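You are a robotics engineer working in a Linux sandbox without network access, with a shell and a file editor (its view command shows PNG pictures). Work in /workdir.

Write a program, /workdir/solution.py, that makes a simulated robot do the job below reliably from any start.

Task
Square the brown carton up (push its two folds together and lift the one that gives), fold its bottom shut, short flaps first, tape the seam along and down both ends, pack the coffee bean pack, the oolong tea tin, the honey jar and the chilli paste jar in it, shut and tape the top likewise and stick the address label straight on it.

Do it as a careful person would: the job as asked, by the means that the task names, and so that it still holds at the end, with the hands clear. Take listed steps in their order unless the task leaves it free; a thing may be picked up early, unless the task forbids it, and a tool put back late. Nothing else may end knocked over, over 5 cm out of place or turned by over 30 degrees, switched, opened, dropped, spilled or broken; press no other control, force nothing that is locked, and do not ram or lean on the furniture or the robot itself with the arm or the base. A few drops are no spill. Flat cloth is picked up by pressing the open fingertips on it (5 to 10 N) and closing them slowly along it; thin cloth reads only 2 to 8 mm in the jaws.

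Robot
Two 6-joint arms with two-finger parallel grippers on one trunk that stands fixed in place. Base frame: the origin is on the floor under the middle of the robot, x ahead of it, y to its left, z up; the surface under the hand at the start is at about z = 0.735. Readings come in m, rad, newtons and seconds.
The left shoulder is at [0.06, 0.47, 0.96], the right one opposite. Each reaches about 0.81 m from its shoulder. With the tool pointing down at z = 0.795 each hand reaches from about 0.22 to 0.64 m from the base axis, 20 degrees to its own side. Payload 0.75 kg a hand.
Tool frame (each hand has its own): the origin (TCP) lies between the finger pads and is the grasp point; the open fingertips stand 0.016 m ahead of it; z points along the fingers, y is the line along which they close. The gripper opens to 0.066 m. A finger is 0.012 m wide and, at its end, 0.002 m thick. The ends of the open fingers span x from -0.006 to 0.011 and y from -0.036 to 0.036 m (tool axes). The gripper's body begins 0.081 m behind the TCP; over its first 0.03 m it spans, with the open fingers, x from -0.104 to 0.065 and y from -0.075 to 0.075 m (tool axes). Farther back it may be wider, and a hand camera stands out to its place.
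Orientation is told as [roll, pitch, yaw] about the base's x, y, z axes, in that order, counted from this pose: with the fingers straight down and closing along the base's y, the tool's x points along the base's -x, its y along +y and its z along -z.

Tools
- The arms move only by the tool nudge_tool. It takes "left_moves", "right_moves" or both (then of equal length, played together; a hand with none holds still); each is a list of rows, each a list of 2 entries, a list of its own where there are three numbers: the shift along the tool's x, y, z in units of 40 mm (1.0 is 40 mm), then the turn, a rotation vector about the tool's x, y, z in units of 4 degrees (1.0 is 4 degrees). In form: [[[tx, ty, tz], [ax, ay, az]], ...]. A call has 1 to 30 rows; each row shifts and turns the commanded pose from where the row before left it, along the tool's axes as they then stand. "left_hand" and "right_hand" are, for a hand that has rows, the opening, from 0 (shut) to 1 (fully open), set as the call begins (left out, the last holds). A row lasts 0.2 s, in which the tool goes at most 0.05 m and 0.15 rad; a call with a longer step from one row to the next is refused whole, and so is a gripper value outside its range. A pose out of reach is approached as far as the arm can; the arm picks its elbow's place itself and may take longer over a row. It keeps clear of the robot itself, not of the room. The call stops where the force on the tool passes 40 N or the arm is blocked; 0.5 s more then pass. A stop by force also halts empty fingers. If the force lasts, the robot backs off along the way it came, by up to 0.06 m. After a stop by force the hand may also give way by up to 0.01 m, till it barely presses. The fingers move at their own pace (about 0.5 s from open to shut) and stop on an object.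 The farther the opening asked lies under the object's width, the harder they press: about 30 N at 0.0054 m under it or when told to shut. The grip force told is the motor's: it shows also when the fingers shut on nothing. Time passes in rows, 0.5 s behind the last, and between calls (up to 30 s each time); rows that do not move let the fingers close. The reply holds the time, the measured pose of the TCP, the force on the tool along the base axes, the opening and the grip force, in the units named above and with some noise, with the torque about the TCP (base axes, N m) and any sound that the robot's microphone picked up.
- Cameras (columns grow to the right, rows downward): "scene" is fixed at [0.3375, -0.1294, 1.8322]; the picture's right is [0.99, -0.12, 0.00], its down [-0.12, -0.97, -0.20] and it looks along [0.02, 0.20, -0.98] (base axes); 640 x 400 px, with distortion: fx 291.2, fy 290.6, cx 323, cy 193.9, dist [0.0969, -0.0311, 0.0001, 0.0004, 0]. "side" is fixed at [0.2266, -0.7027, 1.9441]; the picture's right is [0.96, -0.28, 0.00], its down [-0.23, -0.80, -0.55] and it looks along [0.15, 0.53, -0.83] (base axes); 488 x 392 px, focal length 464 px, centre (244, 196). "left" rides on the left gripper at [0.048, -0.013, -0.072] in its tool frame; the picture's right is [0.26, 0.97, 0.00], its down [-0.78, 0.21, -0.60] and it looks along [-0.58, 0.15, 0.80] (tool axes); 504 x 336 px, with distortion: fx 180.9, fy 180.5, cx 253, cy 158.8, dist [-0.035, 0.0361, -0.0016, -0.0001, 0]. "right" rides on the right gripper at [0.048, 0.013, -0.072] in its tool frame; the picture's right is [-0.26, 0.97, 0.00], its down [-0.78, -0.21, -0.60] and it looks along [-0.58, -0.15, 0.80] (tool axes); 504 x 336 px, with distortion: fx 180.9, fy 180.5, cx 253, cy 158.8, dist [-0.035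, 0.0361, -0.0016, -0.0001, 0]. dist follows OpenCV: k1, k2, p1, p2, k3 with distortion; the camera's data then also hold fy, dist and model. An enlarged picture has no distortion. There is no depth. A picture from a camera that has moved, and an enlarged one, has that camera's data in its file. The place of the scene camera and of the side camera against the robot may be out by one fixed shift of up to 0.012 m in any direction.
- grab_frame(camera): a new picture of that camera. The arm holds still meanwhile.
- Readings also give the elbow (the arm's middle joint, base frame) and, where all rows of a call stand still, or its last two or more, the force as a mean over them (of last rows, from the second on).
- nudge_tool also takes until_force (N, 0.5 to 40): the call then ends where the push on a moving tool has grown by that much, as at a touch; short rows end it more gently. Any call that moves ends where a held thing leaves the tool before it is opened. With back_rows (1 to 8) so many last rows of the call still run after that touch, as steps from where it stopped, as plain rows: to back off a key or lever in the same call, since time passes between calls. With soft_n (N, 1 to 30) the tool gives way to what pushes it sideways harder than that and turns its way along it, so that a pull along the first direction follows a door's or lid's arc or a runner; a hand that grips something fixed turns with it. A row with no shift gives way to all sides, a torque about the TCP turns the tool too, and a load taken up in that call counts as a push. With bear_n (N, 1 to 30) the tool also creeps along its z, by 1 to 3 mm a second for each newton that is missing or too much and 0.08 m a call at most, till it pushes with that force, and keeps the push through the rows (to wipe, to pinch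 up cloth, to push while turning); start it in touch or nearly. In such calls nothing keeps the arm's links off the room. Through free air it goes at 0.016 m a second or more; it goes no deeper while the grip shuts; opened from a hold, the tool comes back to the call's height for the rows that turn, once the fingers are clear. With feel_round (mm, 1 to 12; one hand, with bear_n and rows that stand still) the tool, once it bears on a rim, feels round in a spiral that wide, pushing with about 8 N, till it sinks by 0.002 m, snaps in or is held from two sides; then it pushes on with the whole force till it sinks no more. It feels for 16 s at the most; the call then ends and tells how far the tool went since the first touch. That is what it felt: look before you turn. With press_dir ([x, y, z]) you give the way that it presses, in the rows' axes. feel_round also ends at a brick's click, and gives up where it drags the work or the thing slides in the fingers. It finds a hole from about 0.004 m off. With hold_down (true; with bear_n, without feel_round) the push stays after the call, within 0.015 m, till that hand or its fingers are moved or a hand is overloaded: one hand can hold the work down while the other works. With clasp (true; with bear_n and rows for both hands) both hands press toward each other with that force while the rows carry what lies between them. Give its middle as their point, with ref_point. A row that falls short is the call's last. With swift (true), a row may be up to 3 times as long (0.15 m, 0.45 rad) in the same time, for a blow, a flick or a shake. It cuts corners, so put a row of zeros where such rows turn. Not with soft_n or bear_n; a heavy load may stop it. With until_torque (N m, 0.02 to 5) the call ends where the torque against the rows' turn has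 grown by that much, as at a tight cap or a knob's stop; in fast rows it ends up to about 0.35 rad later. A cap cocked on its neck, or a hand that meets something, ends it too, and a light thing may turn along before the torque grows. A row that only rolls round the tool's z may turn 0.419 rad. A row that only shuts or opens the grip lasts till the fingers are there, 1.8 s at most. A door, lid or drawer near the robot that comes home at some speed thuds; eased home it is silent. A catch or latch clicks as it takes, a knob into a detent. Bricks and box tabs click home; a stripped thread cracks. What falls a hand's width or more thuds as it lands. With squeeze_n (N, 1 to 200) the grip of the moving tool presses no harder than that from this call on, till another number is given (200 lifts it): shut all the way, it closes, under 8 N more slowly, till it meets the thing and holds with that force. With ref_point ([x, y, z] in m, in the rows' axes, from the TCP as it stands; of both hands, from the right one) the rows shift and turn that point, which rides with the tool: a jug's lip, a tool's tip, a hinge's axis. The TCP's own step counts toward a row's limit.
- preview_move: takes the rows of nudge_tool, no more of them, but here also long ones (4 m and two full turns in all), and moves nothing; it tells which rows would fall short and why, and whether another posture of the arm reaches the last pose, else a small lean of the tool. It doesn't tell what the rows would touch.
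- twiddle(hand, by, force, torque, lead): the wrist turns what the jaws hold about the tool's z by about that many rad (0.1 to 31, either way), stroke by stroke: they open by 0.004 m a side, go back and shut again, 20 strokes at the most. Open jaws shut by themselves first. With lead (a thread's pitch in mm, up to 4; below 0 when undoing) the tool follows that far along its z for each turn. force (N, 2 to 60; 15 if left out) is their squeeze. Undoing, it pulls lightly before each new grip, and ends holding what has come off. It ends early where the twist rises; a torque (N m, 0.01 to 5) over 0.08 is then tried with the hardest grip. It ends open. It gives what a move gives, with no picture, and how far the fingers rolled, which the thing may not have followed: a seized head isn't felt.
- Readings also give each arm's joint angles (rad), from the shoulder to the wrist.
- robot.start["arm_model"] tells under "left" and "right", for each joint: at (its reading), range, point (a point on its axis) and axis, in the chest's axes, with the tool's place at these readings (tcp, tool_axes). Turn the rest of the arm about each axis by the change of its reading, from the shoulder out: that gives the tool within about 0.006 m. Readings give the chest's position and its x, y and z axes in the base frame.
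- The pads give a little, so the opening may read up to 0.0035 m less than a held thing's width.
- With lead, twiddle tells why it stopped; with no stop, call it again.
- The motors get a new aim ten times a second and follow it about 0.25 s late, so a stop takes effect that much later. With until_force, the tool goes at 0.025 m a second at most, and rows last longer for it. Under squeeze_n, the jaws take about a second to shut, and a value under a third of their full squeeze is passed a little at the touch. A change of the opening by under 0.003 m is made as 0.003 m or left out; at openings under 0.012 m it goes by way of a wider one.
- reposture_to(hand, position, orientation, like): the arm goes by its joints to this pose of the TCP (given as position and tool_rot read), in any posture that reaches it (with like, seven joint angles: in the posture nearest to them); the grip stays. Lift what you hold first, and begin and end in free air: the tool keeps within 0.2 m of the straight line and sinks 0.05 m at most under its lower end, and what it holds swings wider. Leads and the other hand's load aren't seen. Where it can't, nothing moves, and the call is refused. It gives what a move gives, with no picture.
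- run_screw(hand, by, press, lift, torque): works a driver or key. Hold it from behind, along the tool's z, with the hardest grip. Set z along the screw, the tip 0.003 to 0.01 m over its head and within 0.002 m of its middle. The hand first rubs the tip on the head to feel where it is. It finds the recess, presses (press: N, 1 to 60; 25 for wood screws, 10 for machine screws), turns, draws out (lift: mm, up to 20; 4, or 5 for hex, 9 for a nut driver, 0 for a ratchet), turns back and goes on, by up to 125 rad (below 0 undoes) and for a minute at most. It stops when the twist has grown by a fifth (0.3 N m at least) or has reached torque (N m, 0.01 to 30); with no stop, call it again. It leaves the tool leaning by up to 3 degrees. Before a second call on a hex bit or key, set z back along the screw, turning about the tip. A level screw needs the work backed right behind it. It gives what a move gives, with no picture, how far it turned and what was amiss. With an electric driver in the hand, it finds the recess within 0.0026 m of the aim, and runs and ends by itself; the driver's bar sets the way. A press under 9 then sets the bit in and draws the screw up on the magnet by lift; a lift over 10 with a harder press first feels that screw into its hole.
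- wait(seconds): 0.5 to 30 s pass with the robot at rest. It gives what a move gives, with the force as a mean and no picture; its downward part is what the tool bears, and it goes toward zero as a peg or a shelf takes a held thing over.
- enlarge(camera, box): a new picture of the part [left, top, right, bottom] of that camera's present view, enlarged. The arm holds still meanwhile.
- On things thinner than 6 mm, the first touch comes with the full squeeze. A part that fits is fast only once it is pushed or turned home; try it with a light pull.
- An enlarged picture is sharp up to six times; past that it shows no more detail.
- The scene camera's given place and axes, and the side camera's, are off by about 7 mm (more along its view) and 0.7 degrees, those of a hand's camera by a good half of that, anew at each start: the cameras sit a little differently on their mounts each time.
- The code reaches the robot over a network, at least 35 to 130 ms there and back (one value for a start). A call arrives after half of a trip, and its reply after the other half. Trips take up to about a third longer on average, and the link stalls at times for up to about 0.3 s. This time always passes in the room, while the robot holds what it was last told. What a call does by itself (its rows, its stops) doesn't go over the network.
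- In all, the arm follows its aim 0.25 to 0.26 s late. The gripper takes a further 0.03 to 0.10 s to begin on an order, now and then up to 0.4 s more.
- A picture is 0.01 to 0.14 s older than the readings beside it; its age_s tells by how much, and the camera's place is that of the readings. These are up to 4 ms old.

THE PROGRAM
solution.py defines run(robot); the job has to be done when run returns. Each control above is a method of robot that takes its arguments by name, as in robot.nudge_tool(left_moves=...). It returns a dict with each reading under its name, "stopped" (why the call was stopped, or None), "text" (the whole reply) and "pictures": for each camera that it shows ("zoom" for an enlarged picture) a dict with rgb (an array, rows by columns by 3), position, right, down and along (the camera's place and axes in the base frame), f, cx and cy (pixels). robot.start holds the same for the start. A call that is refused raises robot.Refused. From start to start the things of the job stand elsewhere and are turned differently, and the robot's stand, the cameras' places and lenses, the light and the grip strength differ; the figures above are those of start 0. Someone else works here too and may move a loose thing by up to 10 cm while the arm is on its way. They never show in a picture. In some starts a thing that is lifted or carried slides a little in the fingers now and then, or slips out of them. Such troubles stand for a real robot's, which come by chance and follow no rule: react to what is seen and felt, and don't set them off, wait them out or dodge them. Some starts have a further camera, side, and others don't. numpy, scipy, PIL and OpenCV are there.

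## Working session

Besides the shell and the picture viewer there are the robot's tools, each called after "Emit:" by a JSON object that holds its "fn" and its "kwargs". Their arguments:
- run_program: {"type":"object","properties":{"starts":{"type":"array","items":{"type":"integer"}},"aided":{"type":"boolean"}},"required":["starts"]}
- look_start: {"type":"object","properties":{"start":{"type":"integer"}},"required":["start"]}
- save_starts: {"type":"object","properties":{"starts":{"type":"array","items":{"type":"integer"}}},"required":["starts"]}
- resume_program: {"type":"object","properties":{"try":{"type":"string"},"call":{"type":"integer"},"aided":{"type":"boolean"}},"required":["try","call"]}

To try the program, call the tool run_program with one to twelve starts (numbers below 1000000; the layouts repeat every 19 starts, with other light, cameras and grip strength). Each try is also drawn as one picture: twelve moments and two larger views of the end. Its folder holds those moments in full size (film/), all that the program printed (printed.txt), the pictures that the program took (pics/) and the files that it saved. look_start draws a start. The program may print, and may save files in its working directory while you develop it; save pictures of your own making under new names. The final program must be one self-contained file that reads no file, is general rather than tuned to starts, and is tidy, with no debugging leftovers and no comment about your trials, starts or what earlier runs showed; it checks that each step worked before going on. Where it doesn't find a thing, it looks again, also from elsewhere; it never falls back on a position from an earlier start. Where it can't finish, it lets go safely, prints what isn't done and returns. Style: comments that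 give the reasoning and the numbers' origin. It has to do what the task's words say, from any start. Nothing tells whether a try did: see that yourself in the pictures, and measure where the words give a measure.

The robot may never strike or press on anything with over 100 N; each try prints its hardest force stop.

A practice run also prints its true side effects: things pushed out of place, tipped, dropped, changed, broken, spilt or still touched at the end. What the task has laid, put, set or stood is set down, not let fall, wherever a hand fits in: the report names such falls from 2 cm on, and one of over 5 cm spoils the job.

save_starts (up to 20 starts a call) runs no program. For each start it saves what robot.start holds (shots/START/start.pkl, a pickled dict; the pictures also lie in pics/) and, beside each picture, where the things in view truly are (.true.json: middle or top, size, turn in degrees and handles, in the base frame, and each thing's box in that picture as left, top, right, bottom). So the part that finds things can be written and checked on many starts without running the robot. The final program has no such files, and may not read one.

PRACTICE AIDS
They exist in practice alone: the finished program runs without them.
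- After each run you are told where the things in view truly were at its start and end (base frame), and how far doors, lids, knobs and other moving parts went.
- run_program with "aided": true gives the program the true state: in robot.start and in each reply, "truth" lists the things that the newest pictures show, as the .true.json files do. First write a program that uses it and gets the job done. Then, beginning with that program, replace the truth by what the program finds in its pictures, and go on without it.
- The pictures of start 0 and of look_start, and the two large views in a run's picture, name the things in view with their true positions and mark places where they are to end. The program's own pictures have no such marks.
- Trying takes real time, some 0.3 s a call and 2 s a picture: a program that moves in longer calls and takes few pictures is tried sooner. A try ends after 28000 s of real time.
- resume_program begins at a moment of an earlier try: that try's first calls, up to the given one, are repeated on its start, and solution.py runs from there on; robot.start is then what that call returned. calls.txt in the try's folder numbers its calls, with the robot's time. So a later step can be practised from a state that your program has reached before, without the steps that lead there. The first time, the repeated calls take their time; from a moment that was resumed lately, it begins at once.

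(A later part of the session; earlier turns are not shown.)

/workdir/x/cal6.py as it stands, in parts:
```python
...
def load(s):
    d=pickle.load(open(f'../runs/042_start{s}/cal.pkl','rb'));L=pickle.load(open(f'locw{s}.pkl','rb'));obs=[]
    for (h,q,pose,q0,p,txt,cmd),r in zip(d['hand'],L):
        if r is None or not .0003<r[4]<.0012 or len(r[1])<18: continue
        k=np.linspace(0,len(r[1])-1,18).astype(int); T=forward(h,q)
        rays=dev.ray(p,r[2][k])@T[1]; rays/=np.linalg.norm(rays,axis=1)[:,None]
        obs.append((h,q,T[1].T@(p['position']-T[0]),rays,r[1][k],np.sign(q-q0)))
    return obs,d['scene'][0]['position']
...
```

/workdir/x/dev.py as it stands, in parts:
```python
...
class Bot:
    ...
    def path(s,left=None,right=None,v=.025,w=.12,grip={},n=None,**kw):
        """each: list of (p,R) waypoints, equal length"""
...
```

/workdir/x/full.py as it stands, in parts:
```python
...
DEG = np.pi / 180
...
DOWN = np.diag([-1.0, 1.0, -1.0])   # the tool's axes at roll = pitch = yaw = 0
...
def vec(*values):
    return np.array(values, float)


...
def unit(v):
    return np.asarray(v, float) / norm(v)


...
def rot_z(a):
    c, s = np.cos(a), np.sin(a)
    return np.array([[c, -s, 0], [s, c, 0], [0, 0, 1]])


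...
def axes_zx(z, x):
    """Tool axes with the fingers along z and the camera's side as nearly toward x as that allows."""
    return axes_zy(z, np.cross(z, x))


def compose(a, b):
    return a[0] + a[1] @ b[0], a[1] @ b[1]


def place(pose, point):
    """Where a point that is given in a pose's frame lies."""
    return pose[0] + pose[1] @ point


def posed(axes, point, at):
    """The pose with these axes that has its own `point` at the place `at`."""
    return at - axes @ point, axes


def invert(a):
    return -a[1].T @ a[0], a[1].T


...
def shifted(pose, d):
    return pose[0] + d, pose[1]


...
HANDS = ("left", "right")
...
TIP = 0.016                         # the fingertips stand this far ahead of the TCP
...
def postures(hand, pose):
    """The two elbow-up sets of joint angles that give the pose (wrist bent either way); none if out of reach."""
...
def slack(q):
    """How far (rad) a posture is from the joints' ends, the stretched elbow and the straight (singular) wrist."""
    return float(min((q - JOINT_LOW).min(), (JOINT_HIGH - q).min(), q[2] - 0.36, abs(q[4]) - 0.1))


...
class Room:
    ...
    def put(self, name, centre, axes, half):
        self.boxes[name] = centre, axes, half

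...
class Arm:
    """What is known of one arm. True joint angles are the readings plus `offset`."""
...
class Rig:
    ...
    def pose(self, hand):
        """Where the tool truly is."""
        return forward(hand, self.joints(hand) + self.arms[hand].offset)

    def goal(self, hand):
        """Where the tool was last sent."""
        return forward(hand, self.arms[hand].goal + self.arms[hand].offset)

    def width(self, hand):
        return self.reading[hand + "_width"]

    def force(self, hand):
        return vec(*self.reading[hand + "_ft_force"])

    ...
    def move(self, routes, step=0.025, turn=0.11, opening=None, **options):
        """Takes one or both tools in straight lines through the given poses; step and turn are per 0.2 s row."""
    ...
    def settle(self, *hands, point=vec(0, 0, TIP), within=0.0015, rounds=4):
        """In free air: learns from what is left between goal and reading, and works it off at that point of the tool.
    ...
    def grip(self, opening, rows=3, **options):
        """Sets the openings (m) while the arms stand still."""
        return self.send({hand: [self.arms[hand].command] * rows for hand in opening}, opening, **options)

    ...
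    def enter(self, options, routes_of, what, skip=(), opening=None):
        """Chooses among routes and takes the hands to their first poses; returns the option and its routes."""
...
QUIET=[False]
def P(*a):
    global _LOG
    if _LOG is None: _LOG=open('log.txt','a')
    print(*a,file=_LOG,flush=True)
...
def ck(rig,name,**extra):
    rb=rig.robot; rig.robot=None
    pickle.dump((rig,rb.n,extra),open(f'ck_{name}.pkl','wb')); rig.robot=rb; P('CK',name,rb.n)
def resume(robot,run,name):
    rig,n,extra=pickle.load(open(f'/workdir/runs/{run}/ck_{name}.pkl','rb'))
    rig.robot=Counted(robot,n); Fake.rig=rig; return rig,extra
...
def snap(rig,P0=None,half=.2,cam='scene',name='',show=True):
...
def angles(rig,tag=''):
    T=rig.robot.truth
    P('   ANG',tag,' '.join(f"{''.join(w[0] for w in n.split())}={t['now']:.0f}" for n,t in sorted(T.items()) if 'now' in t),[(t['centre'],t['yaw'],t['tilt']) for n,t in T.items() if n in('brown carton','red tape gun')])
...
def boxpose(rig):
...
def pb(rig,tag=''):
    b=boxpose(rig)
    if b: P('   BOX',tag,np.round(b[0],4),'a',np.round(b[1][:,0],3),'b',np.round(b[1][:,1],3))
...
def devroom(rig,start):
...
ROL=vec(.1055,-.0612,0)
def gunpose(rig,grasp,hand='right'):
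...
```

```bash
cd /workdir && cat x/devtools.py && cat L dry build.py && ./build.py e1.py
```

```text
# appended after the sources in dev builds
import pickle,json,os,time,sys
np.set_printoptions(precision=4,suppress=True,linewidth=190)
_LOG=None
QUIET=[False]
def P(*a):
    global _LOG
    if _LOG is None: _LOG=open('log.txt','a')
    print(*a,file=_LOG,flush=True)
def log_move(rig,hands):
    r=rig.reading
    extra=[l for l in r['text'].split('\n') if not l.startswith(('time','left_','right_','chest','left joints','right joints')) and l]
    if QUIET[0] and not extra: return
    for h in hands:
        (p,R),(gp,gR)=rig.pose(h),rig.goal(h)
        P(f"#{rig.robot.n} t={r['time']} {h[0]} {np.round(gp,3)} e{np.round((p-gp)*1000).astype(int)} r{np.round(rotvec(R@gR.T)/DEG,1)} F{rig.force(h)} w{r[h+'_width']} {r[h+'_finger_force']} q{np.round(rig.joints(h),2)}")
    if extra: P('   !!',extra)
FRAME=[.6,.0105,-.002]
def mine(t):
    t=dict(t); R=rot_z(FRAME[0]*DEG); f=lambda p:[round(float(v),4) for v in R@vec(*p)+vec(FRAME[1],FRAME[2],0)]
    for k in('centre','pivot','top'):
        if k in t: t[k]=f(t[k])
    if 'handles' in t: t['handles']=[f(p) for p in t['handles']]
    if 'yaw' in t: t['yaw']=round(t['yaw']+FRAME[0],1)
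    return t
class Counted:
    def __init__(s,robot,n=0): s._r=robot; s.n=n; s.start=robot.start; s.Refused=robot.Refused; s.truth={}; s._t(robot.start)
    def _t(s,r):
        if r.get('truth'): s.truth={t['name'].replace('brown carton ',''):mine(t) for t in r['truth']}
    def __getattr__(s,k):
        f=getattr(s._r,k)
        def g(**kw):
            s.n+=1; r=f(**kw); s._t(r); return r
        return g
def ck(rig,name,**extra):
    rb=rig.robot; rig.robot=None
    pickle.dump((rig,rb.n,extra),open(f'ck_{name}.pkl','wb')); rig.robot=rb; P('CK',name,rb.n)
def resume(robot,run,name):
    rig,n,extra=pickle.load(open(f'/workdir/runs/{run}/ck_{name}.pkl','rb'))
    rig.robot=Counted(robot,n); Fake.rig=rig; return rig,extra
_shot=[0]
def snap(rig,P0=None,half=.2,cam='scene',name='',show=True):
    if not hasattr(rig,'cam0'): rig.cam0={}
    if cam not in HANDS and cam not in rig.cam0:
        v=rig.robot.start['pictures'].get(cam) or rig.robot.grab_frame(camera=cam)['pictures'][cam]
        rig.cam0[cam]={a:(b if a!='rgb' else b.shape) for a,b in v.items()}
    if cam in HANDS: z=rig.robot.grab_frame(camera=cam)['pictures'][cam]
    else:
        p=rig.cam0[cam]; d=P0-p['position']; H,W=p['rgb'][:2]
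        u,v=p['cx']+p['f']*(d@p['right'])/(d@p['along']),p['cy']+p['f']*(d@p['down'])/(d@p['along']); r=half*p['f']/(d@p['along']); rw=r*W/H
        z=rig.robot.enlarge(camera=cam,box=[int(max(0,u-rw)),int(max(0,v-r)),int(min(W,u+rw)),int(min(H,v+r))])['pictures']['zoom']
    f=f's{_shot[0]:02d}_{name}'; _shot[0]+=1
    cv2.imwrite(f+'.png',z['rgb'][:,:,::-1]); json.dump({k:(v.tolist() if hasattr(v,'tolist') else v) for k,v in z.items() if k!='rgb'},open(f+'.json','w'))
    if show: angles(rig,f)
    return z
def angles(rig,tag=''):
    T=rig.robot.truth
    P('   ANG',tag,' '.join(f"{''.join(w[0] for w in n.split())}={t['now']:.0f}" for n,t in sorted(T.items()) if 'now' in t),[(t['centre'],t['yaw'],t['tilt']) for n,t in T.items() if n in('brown carton','red tape gun')])
def wall(rig):
    T=rig.robot.truth
    for n in ('left wall','right wall'):
        if n in T: return T[n]['now']
    return 180-T['back wall']['now'] if 'back wall' in T else None
def boxpose(rig):
    "true centre and axes (a along seam to the right wall, c front->back wall, b toward top flaps) from visible parts"
    T=rig.robot.truth
    loc={'brown carton':(0,0,-.0768),'back wall':(0,0,.0768),'left wall':(-.1118,0,0),'right wall':(.1118,0,0)}
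    for e,s in(('bottom',-1),('top',1)):
        for n,p in(('front',(0,s*.051,-.0768)),('back',(0,s*.051,.0768)),('left',(-.1118,s*.046,0)),('right',(.1118,s*.046,0))): loc[f'{n} {e} flap']=p
    A=np.array([loc[n] for n in loc if n in T]);B=np.array([T[n]['pivot' if 'flap' in n else 'centre'] for n in loc if n in T])
    if len(A)<3: return None
    R=Rotation.align_vectors(B-B.mean(0),A-A.mean(0))[0].as_matrix()
    return B.mean(0)-R@A.mean(0),R
def pb(rig,tag=''):
    b=boxpose(rig)
    if b: P('   BOX',tag,np.round(b[0],4),'a',np.round(b[1][:,0],3),'b',np.round(b[1][:,1],3))
def devrig(robot,start):
    rig=Rig(Counted(robot)); x=pickle.load(open(f'/workdir/x/off{start}.pkl','rb'))
    rig.arms['left'].offset,rig.arms['left'].mount,rig.arms['right'].offset,rig.arms['right'].mount=x[6:12],x[12:18],x[18:24],x[24:30]
    rig.scene_error=x[:6]
    return rig
class Fake:
    "kinematic stand-in for dry runs of experiments"
    Refused=type('Refused',(Exception,),{})
    def __init__(s,start):
        s.start=pickle.load(open(f'/workdir/shots/{start}/start.pkl','rb')); tr={}
        import glob
        for f in glob.glob(f'/workdir/shots/{start}/pics/*.true.json'):
            d=json.load(open(f))
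            for t in (d if isinstance(d,list) else d.get('things',d)): tr[t['name']]=t
        s.start['truth']=list(tr.values()); s.r=dict(s.start); s.r['text']=''; s.r['stopped']=None; s.rig=None; s.rows=0
    def _go(s,**kw):
        r=dict(s.r)
        for h in HANDS: r[h+'_joint angles']=np.insert(Fake.rig.arms[h].goal,2,0); r[h+'_position']=forward(h,Fake.rig.arms[h].goal)[0]
        s.rows+=max(len(kw.get('left_moves',[])),len(kw.get('right_moves',[])))
        for k in ('left_moves','right_moves'):
            for a,b in kw.get(k,[]):
                if norm(a)*.04>.05 or norm(b)*4*DEG>.15: print('ROW TOO LONG',k,a,b)
        return r
    nudge_tool=reposture_to=wait=_go
    def grab_frame(s,camera): return dict(pictures={camera:s.start['pictures'].get(camera,s.start['pictures']['scene'])})
    def enlarge(s,camera,box): return dict(pictures={'zoom':s.start['pictures']['scene']})
_init=Rig.__init__
def _init2(s,*a): _init(s,*a); Fake.rig=s
Rig.__init__=_init2
_track=Arm.track
def _track2(s,poses,start):
    out=_track(s,poses,start)
    if out is None and os.environ.get('DRY') and sys._getframe(1).f_code.co_name=='move':
        for i,p in enumerate(poses):
            q=s.solve(p,start)
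            if q is None or slack(q)<.04 or np.abs(q-start).max()>.7: print('TRACK FAIL',s.hand,i,len(poses),p[0],'z',p[1][:,2],'q',q,'from',start); break
            start=q
    return out
Arm.track=_track2
def log_choice(what,best): P('   CHOICE',what,round(best[0],2),best[1] and best[1][0])
def devroom(rig,start):
    "room from the true start state"
    import glob
    tr={}
    for f in glob.glob(f'/workdir/shots/{start}/pics/*.true.json'):
        d=json.load(open(f))
        for t in (d if isinstance(d,list) else d.get('things',d)): tr[t['name']]=mine(t)
    tr.update({n:t for n,t in rig.robot.truth.items() if 'size' in t})
    rig.room=Room()
    for n,t in tr.items():
        if 'size' in t and 'centre' in t and 'carton' not in n and 'address' not in n: rig.room.put(n,vec(*t['centre']),rot_z(t['yaw']*DEG),vec(*t['size'])/2)
    rig.room.put('card',vec(tr['label feeder']['centre'][0]+.3,0,.87),np.eye(3),vec(.1,.4,.135))
    for a in rig.arms.values():
        if not hasattr(a,'load'): a.load=NO_BALLS
    return tr
ROL=vec(.1055,-.0612,0)
def gunpose(rig,grasp,hand='right'):
    "grasp (tool in gun frame) refitted from the truth"
    g=rig.robot.truth.get('red tape gun')
    if not g or os.environ.get('DRY'): return grasp
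    tool=rig.pose(hand)
    def mk(x): return grasp[0]+vec(x[0],0,x[1]),rot_y(x[2])@grasp[1]@rot(vec(x[3],0,x[4]))
    def res(x):
        G=compose(tool,invert(mk(x)))
        return np.r_[place(G,vec(-.036,-.0095,0))-g['centre'],place(G,vec(-.128,-.026,0))-g['handles'][0],x[:2]*.2,x[3:]*.01]
    f=least_squares(res,np.zeros(5)); out=mk(f.x); z=out[1][:,2]
    P('   GUN phi',round(np.arctan2(z[0],-z[2])/DEG,1),'at',out[0],'wobble',np.round(f.x[3:]/DEG,1),'res',np.round(f.fun[:6]*1000),'tilt',g['tilt'])
    return out
#!/bin/bash
# L [cols] [width] : show log of the newest run and montage its snaps to v/m.png
d=${D:-$(ls -d /workdir/runs/* | tail -1)}; echo $d; grep -E "${G:-.}" $d/log.txt | tail -${N:-60} | cut -c1-${C:-210}; tail -4 $d/printed.txt | cut -c1-300
rm -f /workdir/v/m.png; ls $d/s[0-9]*.png >/dev/null 2>&1 && python3 /workdir/mont.py /workdir/v/m.png ${1:-3} ${2:-480} $d/s[0-9]*.png
#!/bin/bash
# dry START : kinematic dry run of solution.py
mkdir -p /tmp/dry; cd /tmp/dry; rm -f *; DRY=1 python3 -c "
import runpy,sys; sys.path.insert(0,'/workdir/x'); import full
f=full.Fake($1); runpy.run_path('/workdir/solution.py')['run'](f); print('dry ok, rows',f.rows)" 2>&1 | tail -${2:-4}
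#!/usr/bin/env python3
"""build.py            -> final solution.py (no DEV lines)
   build.py exp.py     -> x/full.py (sources+devtools) and solution.py = experiment importing it"""
import sys,glob,re
src=''.join(open(f).read() for f in sorted(glob.glob('/workdir/src/*.py')))
open('/workdir/x/full.py','w').write(src+'\n'+open('/workdir/x/devtools.py').read())
if len(sys.argv)>1:
    if sys.argv[1]!='-': open('/workdir/solution.py','w').write("import sys; sys.path.insert(0,'/workdir/x')\nfrom full import *\n"+open(sys.argv[1]).read())
else:
    open('/workdir/solution.py','w').write(''.join(l for l in src.splitlines(True) if not l.rstrip().endswith('# DEV')))
```

Emit:
{"fn": "resume_program", "kwargs": {"try": "052_start7", "call": 98, "aided": true}}

```text
start 7: the program ran to its end; ended at 206 s after 43 calls; force stops 0; side effects: pc carton left bottom is still touched; pc carton front bottom is still touched; pc gun is still touched; picture: runs/057_start7/film.png
truly, at the start (base frame, m): brown carton middle [0.361, 0.13, 0.737], turned -91.0 degrees; coffee bean pack middle [0.369, 0.528, 0.779], turned -28.0 degrees; brown carton inside top [0.316, 0.131, 0.813], turned -91.0 degrees; oolong tea tin middle [0.449, 0.486, 0.776], turned -28.0 degrees; honey jar middle [0.327, 0.449, 0.771], turned -28.0 degrees; chilli paste jar middle [0.406, 0.406, 0.765], turned -28.0 degrees; address label middle [0.394, -0.356, 0.81], turned -90.0 degrees; label feeder middle [0.42, -0.356, 0.772], turned -90.0 degrees; red tape gun middle [0.419, -0.195, 0.764], turned 4.0 degrees; flat produce tray middle [0.388, 0.467, 0.742], turned -28.0 degrees; brown carton left bottom flap middle [0.276, 0.166, 0.743], turned to 0.0 degrees (shut 90.0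, open 0.0); brown carton left wall middle [0.361, 0.165, 0.743], turned to 2.0 degrees (shut 90.0, open 0.0); brown carton front bottom flap middle [0.272, 0.131, 0.737], turned to 0.0 degrees (shut 90.0, open 0.0)
truly, at the end (base frame, m): brown carton middle [0.366, 0.009, 0.861], turned -32.0 degrees; coffee bean pack middle [0.369, 0.528, 0.779], turned -28.0 degrees; brown carton inside top [0.406, 0.074, 0.906], turned -32.0 degrees; oolong tea tin middle [0.449, 0.486, 0.776], turned -28.0 degrees; honey jar middle [0.327, 0.449, 0.771], turned -28.0 degrees; chilli paste jar middle [0.406, 0.406, 0.765], turned -28.0 degrees; address label middle [0.394, -0.356, 0.81], turned -90.0 degrees; brown carton left bottom flap middle [0.344, 0.113, 0.911], turned to 85.3 degrees (shut 90.0, open 0.0); red tape gun middle [0.409, -0.197, 0.926], turned 4.0 degrees; brown carton front bottom flap middle [0.377, 0.028, 0.943], turned to 34.8 degrees (shut 90.0, open 0.0); brown carton left wall middle [0.311, 0.133, 0.861], turned to 89.9 degrees (shut 90.0, open 0.0); brown carton back bottom flap middle [0.435, 0.121, 0.943], turned to 34.8 degrees (shut 90.0, open 0.0); brown carton right bottom flap middle [0.469, 0.035, 0.911], turned to 85.3 degrees (shut 90.0, open 0.0); brown carton back wall middle [0.447, 0.14, 0.861], turned to 90.1 degrees (shut 90.0, open 0.0); brown carton left top flap middle [0.311, 0.133, 0.777], turned to -0.0 degrees (shut 90.0, open 0.0); brown carton front top flap middle [0.366, 0.009, 0.773], turned to 0.7 degrees (shut 90.0, open 0.0)
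truly, parts that move: brown carton left bottom flap turns from 90 (shut) to 0 (open) degrees: 0 at the start, 0 to 90.2 on the way, 85.3 at the end; brown carton left wall turns from 90 (shut) to 0 (open) degrees: 2 at the start, 2 to 89.9 on the way, 89.9 at the end; brown carton front bottom flap turns from 90 (shut) to 0 (open) degrees: 0 at the start, 0 to 75.8 on the way, 34.8 at the end; brown carton right bottom flap turns from 90 (shut) to 0 (open) degrees: 85.8 at the start, 81.5 to 88.9 on the way, 85.3 at the end; brown carton back bottom flap turns from 90 (shut) to 0 (open) degrees: -0.8 at the start, -0.8 to 74 on the way, 34.8 at the end; brown carton right wall turns from 90 (shut) to 0 (open) degrees: 87.4 at the start, 87.4 to 89.9 on the way, 89.9 at the end; brown carton back wall turns from 90 (shut) to 0 (open) degrees: 92.6 at the start, 90.1 to 92.6 on the way, 90.1 at the end; brown carton left top flap turns from 90 (shut) to 0 (open) degrees: 0 at the start, 0 to 0 on the way, -0 at the end
```

```bash
cd /workdir && ./L 3 420
```

```text
/workdir/runs/057_start7
   CHOICE high 0.14 0
   ANG left pinch bbf=-1 bw=93 fbf=36 ftf=1 lbf=88 lw=87 rbf=86 rtf=0 rw=87 [([0.374, 0.0448, 0.862], -89.4, 90)]
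       [ 3.4 -1.6  0.3] [-2.4 -1.5  5.3] [array([-1.,  1., -0.]), array([ 2.,  1., -0.])] [0.0022, 0.003]
   ANG press bbf=-1 bw=93 fbf=36 ftf=1 lbf=88 lw=87 rbf=86 rtf=0 rw=87 [([0.374, 0.0448, 0.862], -89.4, 90)]
       [-0.8  0.   0.1] [-3.  -1.1  3.2] [array([-1.,  1.,  3.]), array([ 2.,  1., -0.])] [0.0022, 0.003]
   ANG right open bbf=-1 bw=93 fbf=34 ftf=-0 lbf=88 lw=87 rbf=86 rtf=0 rw=87 [([0.376, 0.0458, 0.861], -89.4, 90)]
       [-2.4  1.3  1.3] [5.1 3.9 3.9] [array([0., 2., 4.]), array([ 4.,  1., -1.])] [0.0026, 0.0137]
   ANG right 20 bbf=-1 bw=92 fbf=34 ftf=1 lbf=88 lw=88 rbf=82 rtf=0 rw=88 [([0.3711, 0.0408, 0.862], -89.4, 90)]
       [-1.6 -4.8  0.9] [ 4.6  8.7 -0.4] [array([-4., -3.,  4.]), array([-3.,  4., -1.])] [0.0026, 0.0141]
   ANG right out bbf=-1 bw=92 fbf=34 lbf=88 ltf=0 lw=88 rbf=82 rtf=0 rw=88 [([0.3731, 0.0428, 0.863], -89.4, 90)]
       [-1.8 -0.4  2.1] [ 3.   2.1 -2.2] [array([-1., -1.,  4.]), array([ 1., -1., -4.])] [0.0026, 0.0141]
   CHOICE far 1.0 0
   ANG right pinch bbf=1 bw=92 fbf=33 lbf=88 ltf=0 lw=88 rbf=82 rtf=0 rw=88 [([0.373, 0.0448, 0.864], -90.4, 91)]
       [ 0.3 -0.8 -1.3] [-1.8 -2.   1.2] [array([-0.,  0.,  3.]), array([ 1.,  1., -1.])] [0.0026, 0.0026]
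   ANG 82 bbf=74 bw=91 fbf=76 lbf=89 ltf=0 lw=89 rbf=89 rtf=0 rw=89 [([0.371, 0.0498, 0.861], -94.4, 90)]
       [-2.9 -1.4  2.3] [-1.3  0.4  5.3] [array([ 2., -0.,  1.]), array([-1.,  2.,  6.])] [0.0026, 0.0033]
   ANG 45 bbf=44 bw=91 fbf=44 lbf=88 ltf=0 lw=89 rbf=88 rtf=0 rw=89 [([0.371, 0.0458, 0.864], -92.4, 90)]
       [ 3.8 -1.1 -2. ] [-1.4  1.5 -0.8] [array([ 1., -1., -1.]), array([-1.,  1.,  0.])] [0.0026, 0.0026]
   ANG right off bbf=36 bw=91 fbf=43 lbf=87 ltf=-0 lw=89 rbf=87 rtf=0 rw=89 [([0.371, 0.0458, 0.864], -92.4, 91)]
       [ 2.4 -0.7 -3.1] [ 2.8  0.9 -2.2] [array([ 0., -1., -0.]), array([ 0., -0., -1.])] [0.0026, 0.0348]
   ANG turned bbf=35 bw=90 fbf=44 ftf=1 lbf=87 ltf=-0 lw=90 rbf=86 rw=90 [([0.3657, -0.0223, 0.863], -25.4, 90)]
       [1.3 2.9 1.2] [ 3.1  1.7 -1.8] [array([-1., -1., -1.]), array([-1., -0.,  0.])] [0.0026, 0.0348]
   ANG s00_ bbf=35 bw=90 fbf=35 lbf=85 ltf=-0 lw=90 rbf=85 rw=90 [([0.3657, -0.0233, 0.861], -26.4, 90), ([0.4316, -0.1956, 0.764], 1.6, 0)]
   BOX  [0.3992 0.0457 0.8612] a [ 0.898 -0.44  -0.   ] b [ 0.     0.001 -1.   ]
   CHOICE hold 1.0 0
   ANG s01_ bbf=35 bw=90 fbf=35 ftf=1 lbf=85 ltf=-0 lw=90 rbf=85 rw=90 [([0.3764, 0.0098, 0.861], -31.4, 90)]
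   ANG held bbf=35 bw=90 fbf=35 ftf=1 lbf=85 ltf=-0 lw=90 rbf=85 rw=90 [([0.3764, 0.0098, 0.861], -31.4, 90)]
       [-0.4  0.1  2. ] [ 1.5  0.4 -1.5] [array([ 1., -1.,  2.]), array([-1., -1.,  2.])] [0.0659, 0.0348]
   BOX  [0.4157 0.0757 0.8613] a [ 0.858 -0.514  0.001] b [ 0.    -0.001 -1.   ]
CK shut 134
   CHOICE gun 1.0 0
   GUN phi 0.2 at [-0.0735 -0.026   0.0056] wobble [ 0.3 -1.1] res [-1. -0. -0.  1.  0. -0.] tilt 0
   ANG s02_ bbf=35 bw=90 fbf=35 ftf=1 lbf=85 ltf=-0 lw=90 rbf=85 [([0.3764, 0.0108, 0.861], -31.4, 90), ([0.4215, -0.1947, 0.926], 4.6, 41)]
   GUN phi 39.4 at [-0.0825 -0.026   0.0047] wobble [-4.5  4.3] res [-1.  1.  1.  0.  1. -1.] tilt 41
CK gun 141
```

View /workdir/v/m.png

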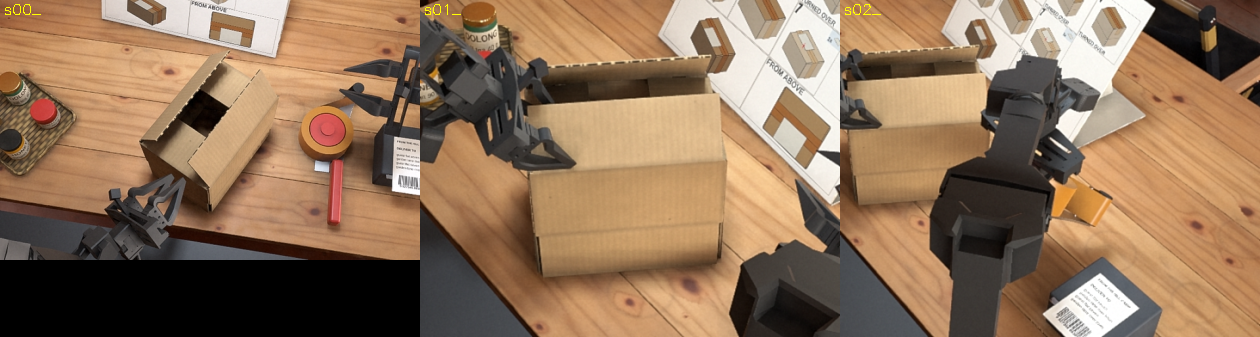

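```bash
cd /workdir && cp e1.py x/e_long7.py
cat > e1.py <<'EOF'
import full
DRY=bool(os.environ.get('DRY'))
def run(robot):
    rig,ex=resume(robot,'057_start7','shut'); QUIET[0]=True; tr=devroom(rig,7); W=.066; T=vec(0,0,TIP)
    def show(t): angles(rig,t); P('      ',rig.force('left'),rig.force('right'),[np.round((rig.pose(h)[0]-rig.goal(h)[0])*1000) for h in HANDS],[rig.width(h) for h in HANDS])
    def box(c,a):
        B=(c,rot_z(a*DEG)) if DRY else boxpose(rig); t=unit(-B[1][:,0]*vec(1,1,0)); rig.room.put('carton',B[0],np.c_[t,np.cross(Z,t),Z],vec(.115,.08,.125))
        return B[0]+Z*.051,t,np.cross(Z,t)
    rig.move({'left':shifted(rig.goal('left'),Z*.09-rig.goal('left')[1][:,2]*.02)},step=.012); snap(rig,vec(.42,.07,.9),.2); pb(rig)
    L,t,n=box(vec(.416,.076,.861),-31)        # n points to the near (right) side
    def push(s,a,el=50):
        m=n*s; at=L+m*.0768+(Z*np.cos(a*DEG)-m*np.sin(a*DEG))*.052+(m*np.cos(a*DEG)+Z*np.sin(a*DEG))*.003
        return posed(axes_zx(-m*np.cos(el*DEG)-Z*np.sin(el*DEG),Z),T,at)
    S={'left':-1,'right':1}
    rig.enter([0],lambda o:{h:[shifted(push(s,30),Z*.05+n*s*.03)]+[push(s,a) for a in (30,50,70,92)] for h,s in S.items()},'push',skip=('carton',),opening=0); rig.settle(*HANDS)
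    rig.move({h:push(s,28) for h,s in S.items()},step=.012); rig.settle(*HANDS)
    rig.move({h:[push(s,a) for a in range(36,101,8)] for h,s in S.items()},step=.008); show('pushed')
    d=(vec(.40,.03,0)-L)*vec(1,1,0)
    rig.move({h:shifted(rig.goal(h),d) for h in S},step=.008); show('dragged'); pb(rig); L=L+d
    rig.move({h:[push(s,a) for a in range(84,35,-8)] for h,s in S.items()},step=.008); rig.move({h:shifted(rig.goal(h),Z*.04+n*s*.07) for h,s in S.items()}); snap(rig,L,.2); pb(rig)
    L,t,n=box(vec(.40,.03,.861),-31); top=L+Z*.002
    H=posed(axes_zx(-t*np.cos(50*DEG)-Z*np.sin(50*DEG),Z),T,top+t*.06)
    rig.enter([0],lambda o:{'left':[shifted(H,Z*.075),H]},'hold',skip=('carton',),opening=W); rig.settle('left')
    rig.move({'left':shifted(H,-Z*.002)},step=.008); snap(rig,L,.2,'side'); show('held'); pb(rig); ck(rig,'shut',top=top,t=t)
    g=tr['red tape gun']; Rg=rot_z(g['yaw']*DEG); G=(vec(*g['centre'])-Rg@vec(-.036,-.0095,0),Rg)
    grasp=(vec(-.076,-.026,.006),DOWN); K=compose(G,grasp)
    rig.enter([0],lambda o:{'right':[shifted(K,Z*.08),K]},'gun',skip=('red tape gun',),opening=.045); rig.settle('right')
    rig.move({'right':K},step=.012); rig.settle('right'); rig.grip({'right':0},rows=5); gunpose(rig,grasp)
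    rig.move({'right':shifted(K,Z*.2)},step=.015); snap(rig,G[0]+Z*.15,.25,'side'); grasp=gunpose(rig,grasp)
    snap(rig,cam='right'); snap(rig,cam='left')
    ck(rig,'gun',top=top,t=t,grasp=grasp,G=G)
EOF
./build.py e1.py && ./dry 7 && grep -E "CHOICE" /tmp/dry/log.txt; cat x/e_gun.py | head -40
```

```text
                             ~~~~~~~~~~~^^^^^^^^^^^^^^^^^^^^^^^^^^^^^^^^^^^^^^^^^
  File "/workdir/x/full.py", line 437, in choose
    raise Trouble(f"there is no room or reach to {what}")
full.Trouble: there is no room or reach to push
   CHOICE push 0.0 None
import full
def run(robot):
    rig=devrig(robot,7)
    g=rig.robot.truth['red tape gun']; Rg=rot_z(g['yaw']*DEG); G=(vec(*g['centre'])-Rg@vec(-.036,-.0095,0),Rg)
    grasp=(vec(-.085,-.026,.008),DOWN)
    def gun(): 
        g=rig.robot.truth['red tape gun']; p=compose(rig.pose('right'),invert(grasp))
        P('   GUN',g['centre'],g['yaw'],g['tilt'],g['foot_top_z'],g.get('handles'),'pred',place(p,vec(-.036,-.0095,0)),place(p,vec(-.128,-.026,0)),'T',rig.reading['right_ft_torque'])
    H=compose(G,grasp)
    rig.swing('right',rig.arms['right'].solve(shifted(H,Z*.1),rig.arms['right'].goal)); rig.settle('right')
    rig.move({'right':shifted(H,Z*.03)},opening={'right':.05}); rig.settle('right'); rig.move({'right':H},step=.01); rig.settle('right'); gun()
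    rig.grip({'right':0},rows=5); gun(); ck(rig,'gun',G=G)
    rig.move({'right':shifted(H,Z*.02)},step=.006); snap(rig,G[0],.2,'side'); gun()
    rig.move({'right':shifted(H,Z*.2)},step=.015); rig.settle('right'); snap(rig,G[0]+Z*.2,.2,'side'); gun()
    rig.move({'right':shifted(H,Z*.23)},step=.015); rig.move({'right':shifted(H,Z*.2)},step=.015)
    ROL=vec(.1055,-.0612,0)
    def gp(at,hd,lean):
        t=rot_z(hd*DEG)@X; u=-Z*np.cos(lean*DEG)-t*np.sin(lean*DEG); w=np.cross(Z,t)
        return compose(posed(np.c_[u,np.cross(w,u),w],ROL,at),grasp)
    A=vec(.46,-.06,TABLE+.15)
    rig.move({'right':[gp(A,145,0)]},step=.015,turn=.08); rig.settle('right'); snap(rig,A+Z*.1,.2,'side'); gun(); snap(rig,cam='right'); snap(rig,A+Z*.1,.2)
    ck(rig,'up',G=G)
```

```bash
cd /workdir && cat > /tmp/t.py <<'EOF'
import sys; sys.path.insert(0,'/workdir/x')
from full import *
T=vec(0,0,TIP); L=vec(.416,.076,.912); t=rot_z(149*DEG)@X; n=np.cross(Z,t)
for h,s in (('left',-1),('right',1)):
  arm=Arm(h,np.zeros(6))
  for el in (30,50,70):
    for yaw in (-60,-30,0,30,60):
      out=[]
      for a in (30,92):
        m=n*s; at=L+m*.0768+(Z*np.cos(a*DEG)-m*np.sin(a*DEG))*.052
        p=posed(axes_zx(-rot_z(yaw*DEG)@m*np.cos(el*DEG)-Z*np.sin(el*DEG),Z),T,at)
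        out.append(round(max([slack(q) for q in postures(h,p)]+[-9]),2))
      print(h,el,yaw,out,end=' | ')
    print()
print(n)
EOF
python3 /tmp/t.py
```

```text
left 30 -60 [-9, -9] | left 30 -30 [-9, -0.07] | left 30 0 [0.56, 0.51] | left 30 30 [0.86, 0.78] | left 30 60 [0.33, 0.33] | 
left 50 -60 [-9, -9] | left 50 -30 [0.11, 0.28] | left 50 0 [0.64, 0.6] | left 50 30 [0.88, 0.77] | left 50 60 [0.47, 0.32] | 
left 70 -60 [-9, 0.13] | left 70 -30 [0.4, 0.46] | left 70 0 [0.66, 0.63] | left 70 30 [0.8, 0.75] | left 70 60 [0.34, 0.3] | 
right 30 -60 [0.53, 0.37] | right 30 -30 [0.49, 0.47] | right 30 0 [-0.04, 0.01] | right 30 30 [0.59, 0.56] | right 30 60 [0.47, 0.3] | 
right 50 -60 [0.51, 0.36] | right 50 -30 [0.7, 0.6] | right 50 0 [0.0, 0.01] | right 50 30 [0.72, 0.58] | right 50 60 [0.46, 0.29] | 
right 70 -60 [0.13, -9] | right 70 -30 [0.48, 0.39] | right 70 0 [-0.04, -0.04] | right 70 30 [0.47, 0.35] | right 70 60 [-0.02, -9] | 
[-0.515  -0.8572  0.    ]
```

```bash
cd /workdir && python3 - <<'EOF'
s=open('e1.py').read()
s=s.replace("return posed(axes_zx(-m*np.cos(el*DEG)-Z*np.sin(el*DEG),Z),T,at)","return posed(axes_zx(-m*np.cos(el*DEG)-Z*np.sin(el*DEG),-Z),T,at)")
open('e1.py','w').write(s)
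EOF
./build.py e1.py && ./dry 7 && grep -E "CHOICE" /tmp/dry/log.txt
```

```text
dry ok, rows 90
   CHOICE push 1.0 0
   CHOICE hold 1.0 0
   CHOICE gun 1.0 0
```

Emit:
{"fn": "resume_program", "kwargs": {"try": "057_start7", "call": 134, "aided": true}}

```text
start 7: the program ran to its end; ended at 237 s after 31 calls; force stops 0; side effects: pc carton back bottom is still touched; pc carton front bottom is still touched; pc gun is still touched; picture: runs/058_start7/film.png
truly, at the start (base frame, m): brown carton middle [0.361, 0.13, 0.737], turned -91.0 degrees; coffee bean pack middle [0.369, 0.528, 0.779], turned -28.0 degrees; brown carton inside top [0.316, 0.131, 0.813], turned -91.0 degrees; oolong tea tin middle [0.449, 0.486, 0.776], turned -28.0 degrees; honey jar middle [0.327, 0.449, 0.771], turned -28.0 degrees; chilli paste jar middle [0.406, 0.406, 0.765], turned -28.0 degrees; address label middle [0.394, -0.356, 0.81], turned -90.0 degrees; label feeder middle [0.42, -0.356, 0.772], turned -90.0 degrees; red tape gun middle [0.419, -0.195, 0.764], turned 4.0 degrees; flat produce tray middle [0.388, 0.467, 0.742], turned -28.0 degrees; brown carton left bottom flap middle [0.276, 0.166, 0.743], turned to 0.0 degrees (shut 90.0, open 0.0); brown carton left wall middle [0.361, 0.165, 0.743], turned to 2.0 degrees (shut 90.0, open 0.0); brown carton front bottom flap middle [0.272, 0.131, 0.737], turned to 0.0 degrees (shut 90.0, open 0.0)
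truly, at the end (base frame, m): brown carton middle [0.352, -0.032, 0.861], turned -29.0 degrees; coffee bean pack middle [0.369, 0.528, 0.779], turned -28.0 degrees; brown carton inside top [0.389, 0.035, 0.906], turned -29.0 degrees; oolong tea tin middle [0.449, 0.486, 0.776], turned -28.0 degrees; honey jar middle [0.327, 0.449, 0.771], turned -28.0 degrees; chilli paste jar middle [0.406, 0.406, 0.765], turned -28.0 degrees; address label middle [0.394, -0.356, 0.81], turned -90.0 degrees; brown carton left bottom flap middle [0.327, 0.068, 0.908], turned to 89.4 degrees (shut 90.0, open 0.0); red tape gun middle [0.41, -0.198, 0.93], turned 4.0 degrees; brown carton front bottom flap middle [0.37, 0.001, 0.919], turned to 79.5 degrees (shut 90.0, open 0.0); brown carton back bottom flap middle [0.413, 0.066, 0.917], turned to 82.4 degrees (shut 90.0, open 0.0); brown carton left wall middle [0.294, 0.088, 0.861], turned to 87.6 degrees (shut 90.0, open 0.0); brown carton back wall middle [0.432, 0.1, 0.861], turned to 92.4 degrees (shut 90.0, open 0.0); brown carton right bottom flap middle [0.457, -0.001, 0.908], turned to 89.5 degrees (shut 90.0, open 0.0); brown carton left top flap middle [0.294, 0.088, 0.776], turned to -0.1 degrees (shut 90.0, open 0.0); brown carton front top flap middle [0.354, -0.029, 0.773], turned to 5.5 degrees (shut 90.0, open 0.0)
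truly, parts that move: brown carton left bottom flap turns from 90 (shut) to 0 (open) degrees: 0 at the start, 0 to 90.2 on the way, 89.4 at the end; brown carton left wall turns from 90 (shut) to 0 (open) degrees: 2 at the start, 2 to 89.9 on the way, 87.6 at the end; brown carton front bottom flap turns from 90 (shut) to 0 (open) degrees: 0 at the start, 0 to 90.3 on the way, 79.5 at the end; brown carton right bottom flap turns from 90 (shut) to 0 (open) degrees: 85.8 at the start, 81.5 to 90 on the way, 89.5 at the end; brown carton back bottom flap turns from 90 (shut) to 0 (open) degrees: -0.8 at the start, -0.8 to 90.3 on the way, 82.4 at the end; brown carton right wall turns from 90 (shut) to 0 (open) degrees: 87.4 at the start, 87.4 to 89.9 on the way, 87.6 at the end; brown carton back wall turns from 90 (shut) to 0 (open) degrees: 92.6 at the start, 90.1 to 92.6 on the way, 92.4 at the end; brown carton left top flap turns from 90 (shut) to 0 (open) degrees: 0 at the start, -0.1 to 0 on the way, -0.1 at the end
```

```bash
cd /workdir && ./L 3 420
```

```text
/workdir/runs/058_start7
   ANG s00_ bbf=35 bw=90 fbf=35 lbf=85 ltf=-0 lw=90 rbf=85 rw=90 [([0.3754, 0.0108, 0.861], -31.4, 90), ([0.4316, -0.1956, 0.764], 1.6, 0)]
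   BOX  [0.4157 0.0769 0.8612] a [ 0.854 -0.521 -0.   ] b [ 0.     0.001 -1.   ]
   CHOICE push 1.0 0
   ANG pushed bbf=90 btf=1 bw=90 fbf=90 ftf=1 lbf=90 lw=90 rbf=90 rw=90 [([0.3754, 0.0108, 0.861], -31.4, 90)]
       [-0.1  5.3 13.5] [-2.6 -2.8 10.8] [array([ 3.,  1., 13.]), array([ 1.,  3., 12.])] [0.0, 0.0]
   ANG dragged bbf=90 btf=-2 bw=93 fbf=87 ftf=19 lbf=90 lw=87 rbf=90 rw=87 [([0.3618, -0.0333, 0.857], -28.4, 88)]
       [-2.7  6.   9.2] [2.4 6.  4.3] [array([ 5.,  2., 12.]), array([ 1.,  3., 12.])] [0.0, 0.0]
   BOX  [0.4008 0.0326 0.8594] a [ 0.87  -0.492 -0.001] b [ 0.012  0.022 -1.   ]
   ANG s01_ bbf=48 btf=-1 bw=92 fbf=47 ftf=6 lbf=88 lw=88 rbf=88 rw=88 [([0.3618, -0.0313, 0.861], -28.4, 90)]
   BOX  [0.4008 0.035  0.8614] a [ 0.873 -0.488 -0.001] b [-0.     0.001 -1.   ]
   CHOICE hold 1.0 0
   ANG s02_ bbf=81 bw=92 fbf=77 ftf=6 lbf=89 ltf=-0 lw=88 rbf=90 rw=88 [([0.3628, -0.0303, 0.861], -28.4, 90)]
   ANG held bbf=81 bw=92 fbf=77 ftf=6 lbf=89 ltf=-0 lw=88 rbf=90 rw=88 [([0.3628, -0.0303, 0.861], -28.4, 90)]
       [-1.9  0.7 10.8] [ 0.8  1.9 -0.1] [array([ 2., -3., 11.]), array([-0., -1.,  0.])] [0.0655, 0.0]
   BOX  [0.4018 0.036  0.8613] a [ 0.874 -0.485 -0.001] b [-0.003 -0.003 -1.   ]
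CK shut 155
   CHOICE gun 1.0 0
   GUN phi 0.5 at [-0.0724 -0.026   0.0063] wobble [ 0.1 -0.4] res [-1. -0. -0.  1.  0.  0.] tilt 0
   ANG s03_ bbf=82 bw=92 fbf=80 ftf=6 lbf=89 ltf=-0 lw=88 rbf=90 [([0.3628, -0.0303, 0.861], -28.4, 90), ([0.4226, -0.1957, 0.93], 4.6, 38)]
   GUN phi 37.1 at [-0.0802 -0.026   0.0061] wobble [-2.6  2.4] res [-1.  0.  1.  0.  1. -0.] tilt 38
   ANG s04_ bbf=82 bw=92 fbf=80 ftf=6 lbf=89 ltf=-0 lw=88 rbf=90 [([0.3628, -0.0303, 0.861], -28.4, 90), ([0.4226, -0.1957, 0.93], 4.6, 38)]
   ANG s05_ bbf=82 bw=92 fbf=80 ftf=6 lbf=89 ltf=-0 lw=88 rbf=90 [([0.3628, -0.0303, 0.861], -28.4, 90), ([0.4226, -0.1957, 0.93], 4.6, 38)]
CK gun 165
```

View /workdir/v/m.png

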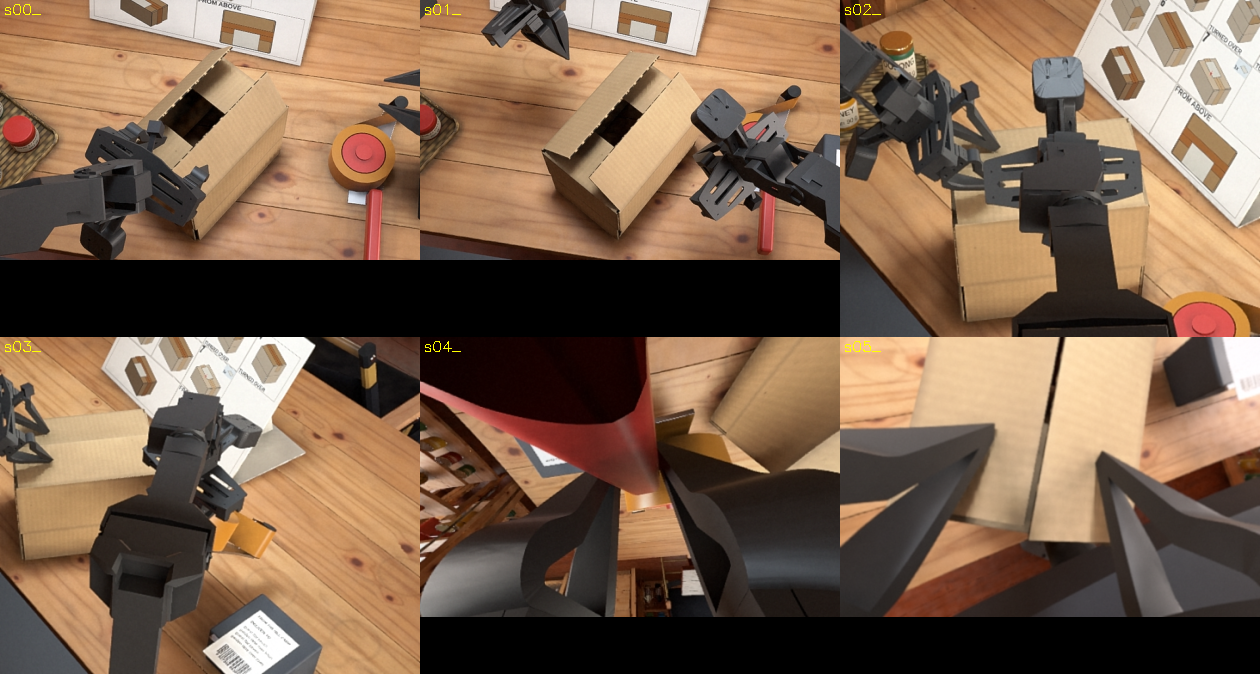

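```bash
cd /workdir && cp e1.py x/e_hold.py
cat > e1.py <<'EOF'
import full
DRY=bool(os.environ.get('DRY'))
def run(robot):
    rig,ex=resume(robot,'058_start7','gun'); QUIET[0]=True; tr=devroom(rig,7); del rig.room.boxes['red tape gun']
    grasp=ex['grasp']; top=vec(.4018,.036,.9155); t=rot_z(151*DEG)@X; n=np.cross(Z,t); r=.012
    def show(tag):
        angles(rig,tag); G=compose(rig.pose('right'),invert(gunpose(rig,grasp))); d=place(G,ROL)-top
        P('      roller',np.round(np.array([d@t,d@n,d[2]])*1000),rig.force('left'),rig.force('right'),[np.round((rig.pose(h)[0]-rig.goal(h)[0])*1000) for h in HANDS])
    def gp(s,z,lean):
        u=-Z*np.cos(lean*DEG)-t*np.sin(lean*DEG); w=n
        return compose(posed(np.c_[u,np.cross(w,u),w],ROL,top+t*s+Z*z),grasp)
    e=.1135+r
    rig.move({'left':shifted(rig.goal('left'),-Z*.007)},step=.005)
    rig.room.put('carton',top-Z*.09,np.c_[t,n,Z],vec(.115,.08,.09))
    lam=-5
    rig.enter([0],lambda o:{'right':[gp(-e-.03,.05,lam),gp(-e-.03,-.045,lam),gp(-e,-.045,lam),gp(-e,r,lam),gp(0,r,10)]},'tape',skip=('carton','left')); rig.settle('right')
    snap(rig,top,.25); grasp=gunpose(rig,grasp)
    rig.move({'right':[gp(-e-.03,-.045,lam),gp(-e-.012,-.045,lam)]},step=.012); rig.settle('right'); snap(rig,top-t*.1,.13,'side',show=False); show('before'); grasp=gunpose(rig,grasp); ck(rig,'wall',top=top,t=t,grasp=grasp)
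    rig.move({'right':gp(-e+.008,-.045,lam)},step=.004); snap(rig,top-t*.1,.13,'side',show=False); show('pressed')
    rig.move({'right':gp(-e+.008,-.005,lam)},step=.006); snap(rig,top-t*.1,.13,'side',show=False); show('up')
    rig.move({'right':[gp(-e+.010,.003,lam),gp(-e+.02,r-.006,0),gp(-.07,r-.008,5)]},step=.006); snap(rig,cam='left',show=False); snap(rig,top-t*.1,.13,'side',show=False); show('top')
    rig.move({'right':[gp(-.01,r-.008,5)]},step=.008); snap(rig,cam='left',show=False); snap(rig,top-t*.07,.13,'side',show=False); snap(rig,top-t*.07,.13,show=False); show('mid')
    ck(rig,'mid',top=top,t=t,grasp=grasp)
EOF
./build.py e1.py && ./dry 7 && grep -E "CHOICE" /tmp/dry/log.txt
```

```text
                             ~~~~~~~~~~~^^^^^^^^^^^^^^^^^^^^^^^^^^^^^^^^^^^^^^^^^
  File "/workdir/x/full.py", line 437, in choose
    raise Trouble(f"there is no room or reach to {what}")
full.Trouble: there is no room or reach to tape
   CHOICE tape 0.0 None
```

```bash
cd /workdir && cat > /tmp/t.py <<'EOF'
import sys; sys.path.insert(0,'/workdir/x')
from full import *
rig,n_,ex=pickle.load(open('/workdir/runs/058_start7/ck_gun.pkl','rb'))
grasp=ex['grasp']; top=vec(.4018,.036,.9155); t=rot_z(151*DEG)@X; n=np.cross(Z,t); r=.012; e=.1135+r
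def gp(s,z,lean):
    u=-Z*np.cos(lean*DEG)-t*np.sin(lean*DEG); w=n
    return compose(posed(np.c_[u,np.cross(w,u),w],ROL,top+t*s+Z*z),grasp)
for lam in (-30,-20,-10,-5,0,10,20,40,50,70):
  print(lam,end=': ')
  for s,z in ((-e-.03,.05),(-e-.02,-.045),(-e,-.045),(-e,r),(-.05,r),(0,r),(.06,r),(e,r),(e,-.045)):
    p=gp(s,z,lam); print(np.round(max([slack(q-rig.arms['right'].offset) for q in postures('right',p)]+[-9]),2),end=' ')
  print()
print(gp(-e,-.045,0), rig.arms['right'].offset/DEG)
EOF
python3 /tmp/t.py
```

```text
-30: -9 0.05 0.3 -9 0.56 0.71 0.63 0.5 0.51 
-20: -9 0.4 0.52 0.25 0.55 0.52 0.45 0.32 0.31 
-10: -9 0.6 0.6 0.45 0.37 0.29 0.16 -0.02 0.02 
-5: 0.13 0.61 0.59 0.45 0.33 0.2 0.01 0.06 0.08 
0: 0.3 0.6 0.57 0.45 0.28 0.12 -0.01 0.18 0.24 
10: 0.4 0.51 0.44 0.37 0.12 0.14 0.31 0.46 0.44 
20: 0.32 0.25 0.15 0.2 0.34 0.48 0.58 0.69 0.56 
40: 0.4 0.38 0.42 0.37 0.52 0.62 0.75 0.67 0.64 
50: 0.42 0.52 0.56 0.46 0.61 0.71 0.7 0.57 0.53 
70: 0.62 0.65 0.64 0.72 0.68 0.61 0.51 0.34 0.28 
(array([ 0.5394, -0.0472,  1.0562]), array([[ 0.3276,  0.8431,  0.4264],
       [ 0.5061, -0.5377,  0.6744],
       [ 0.7979, -0.0051, -0.6028]])) [-0.8902 -0.1152 -0.3234  3.3764 -3.7393  1.4983]
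```

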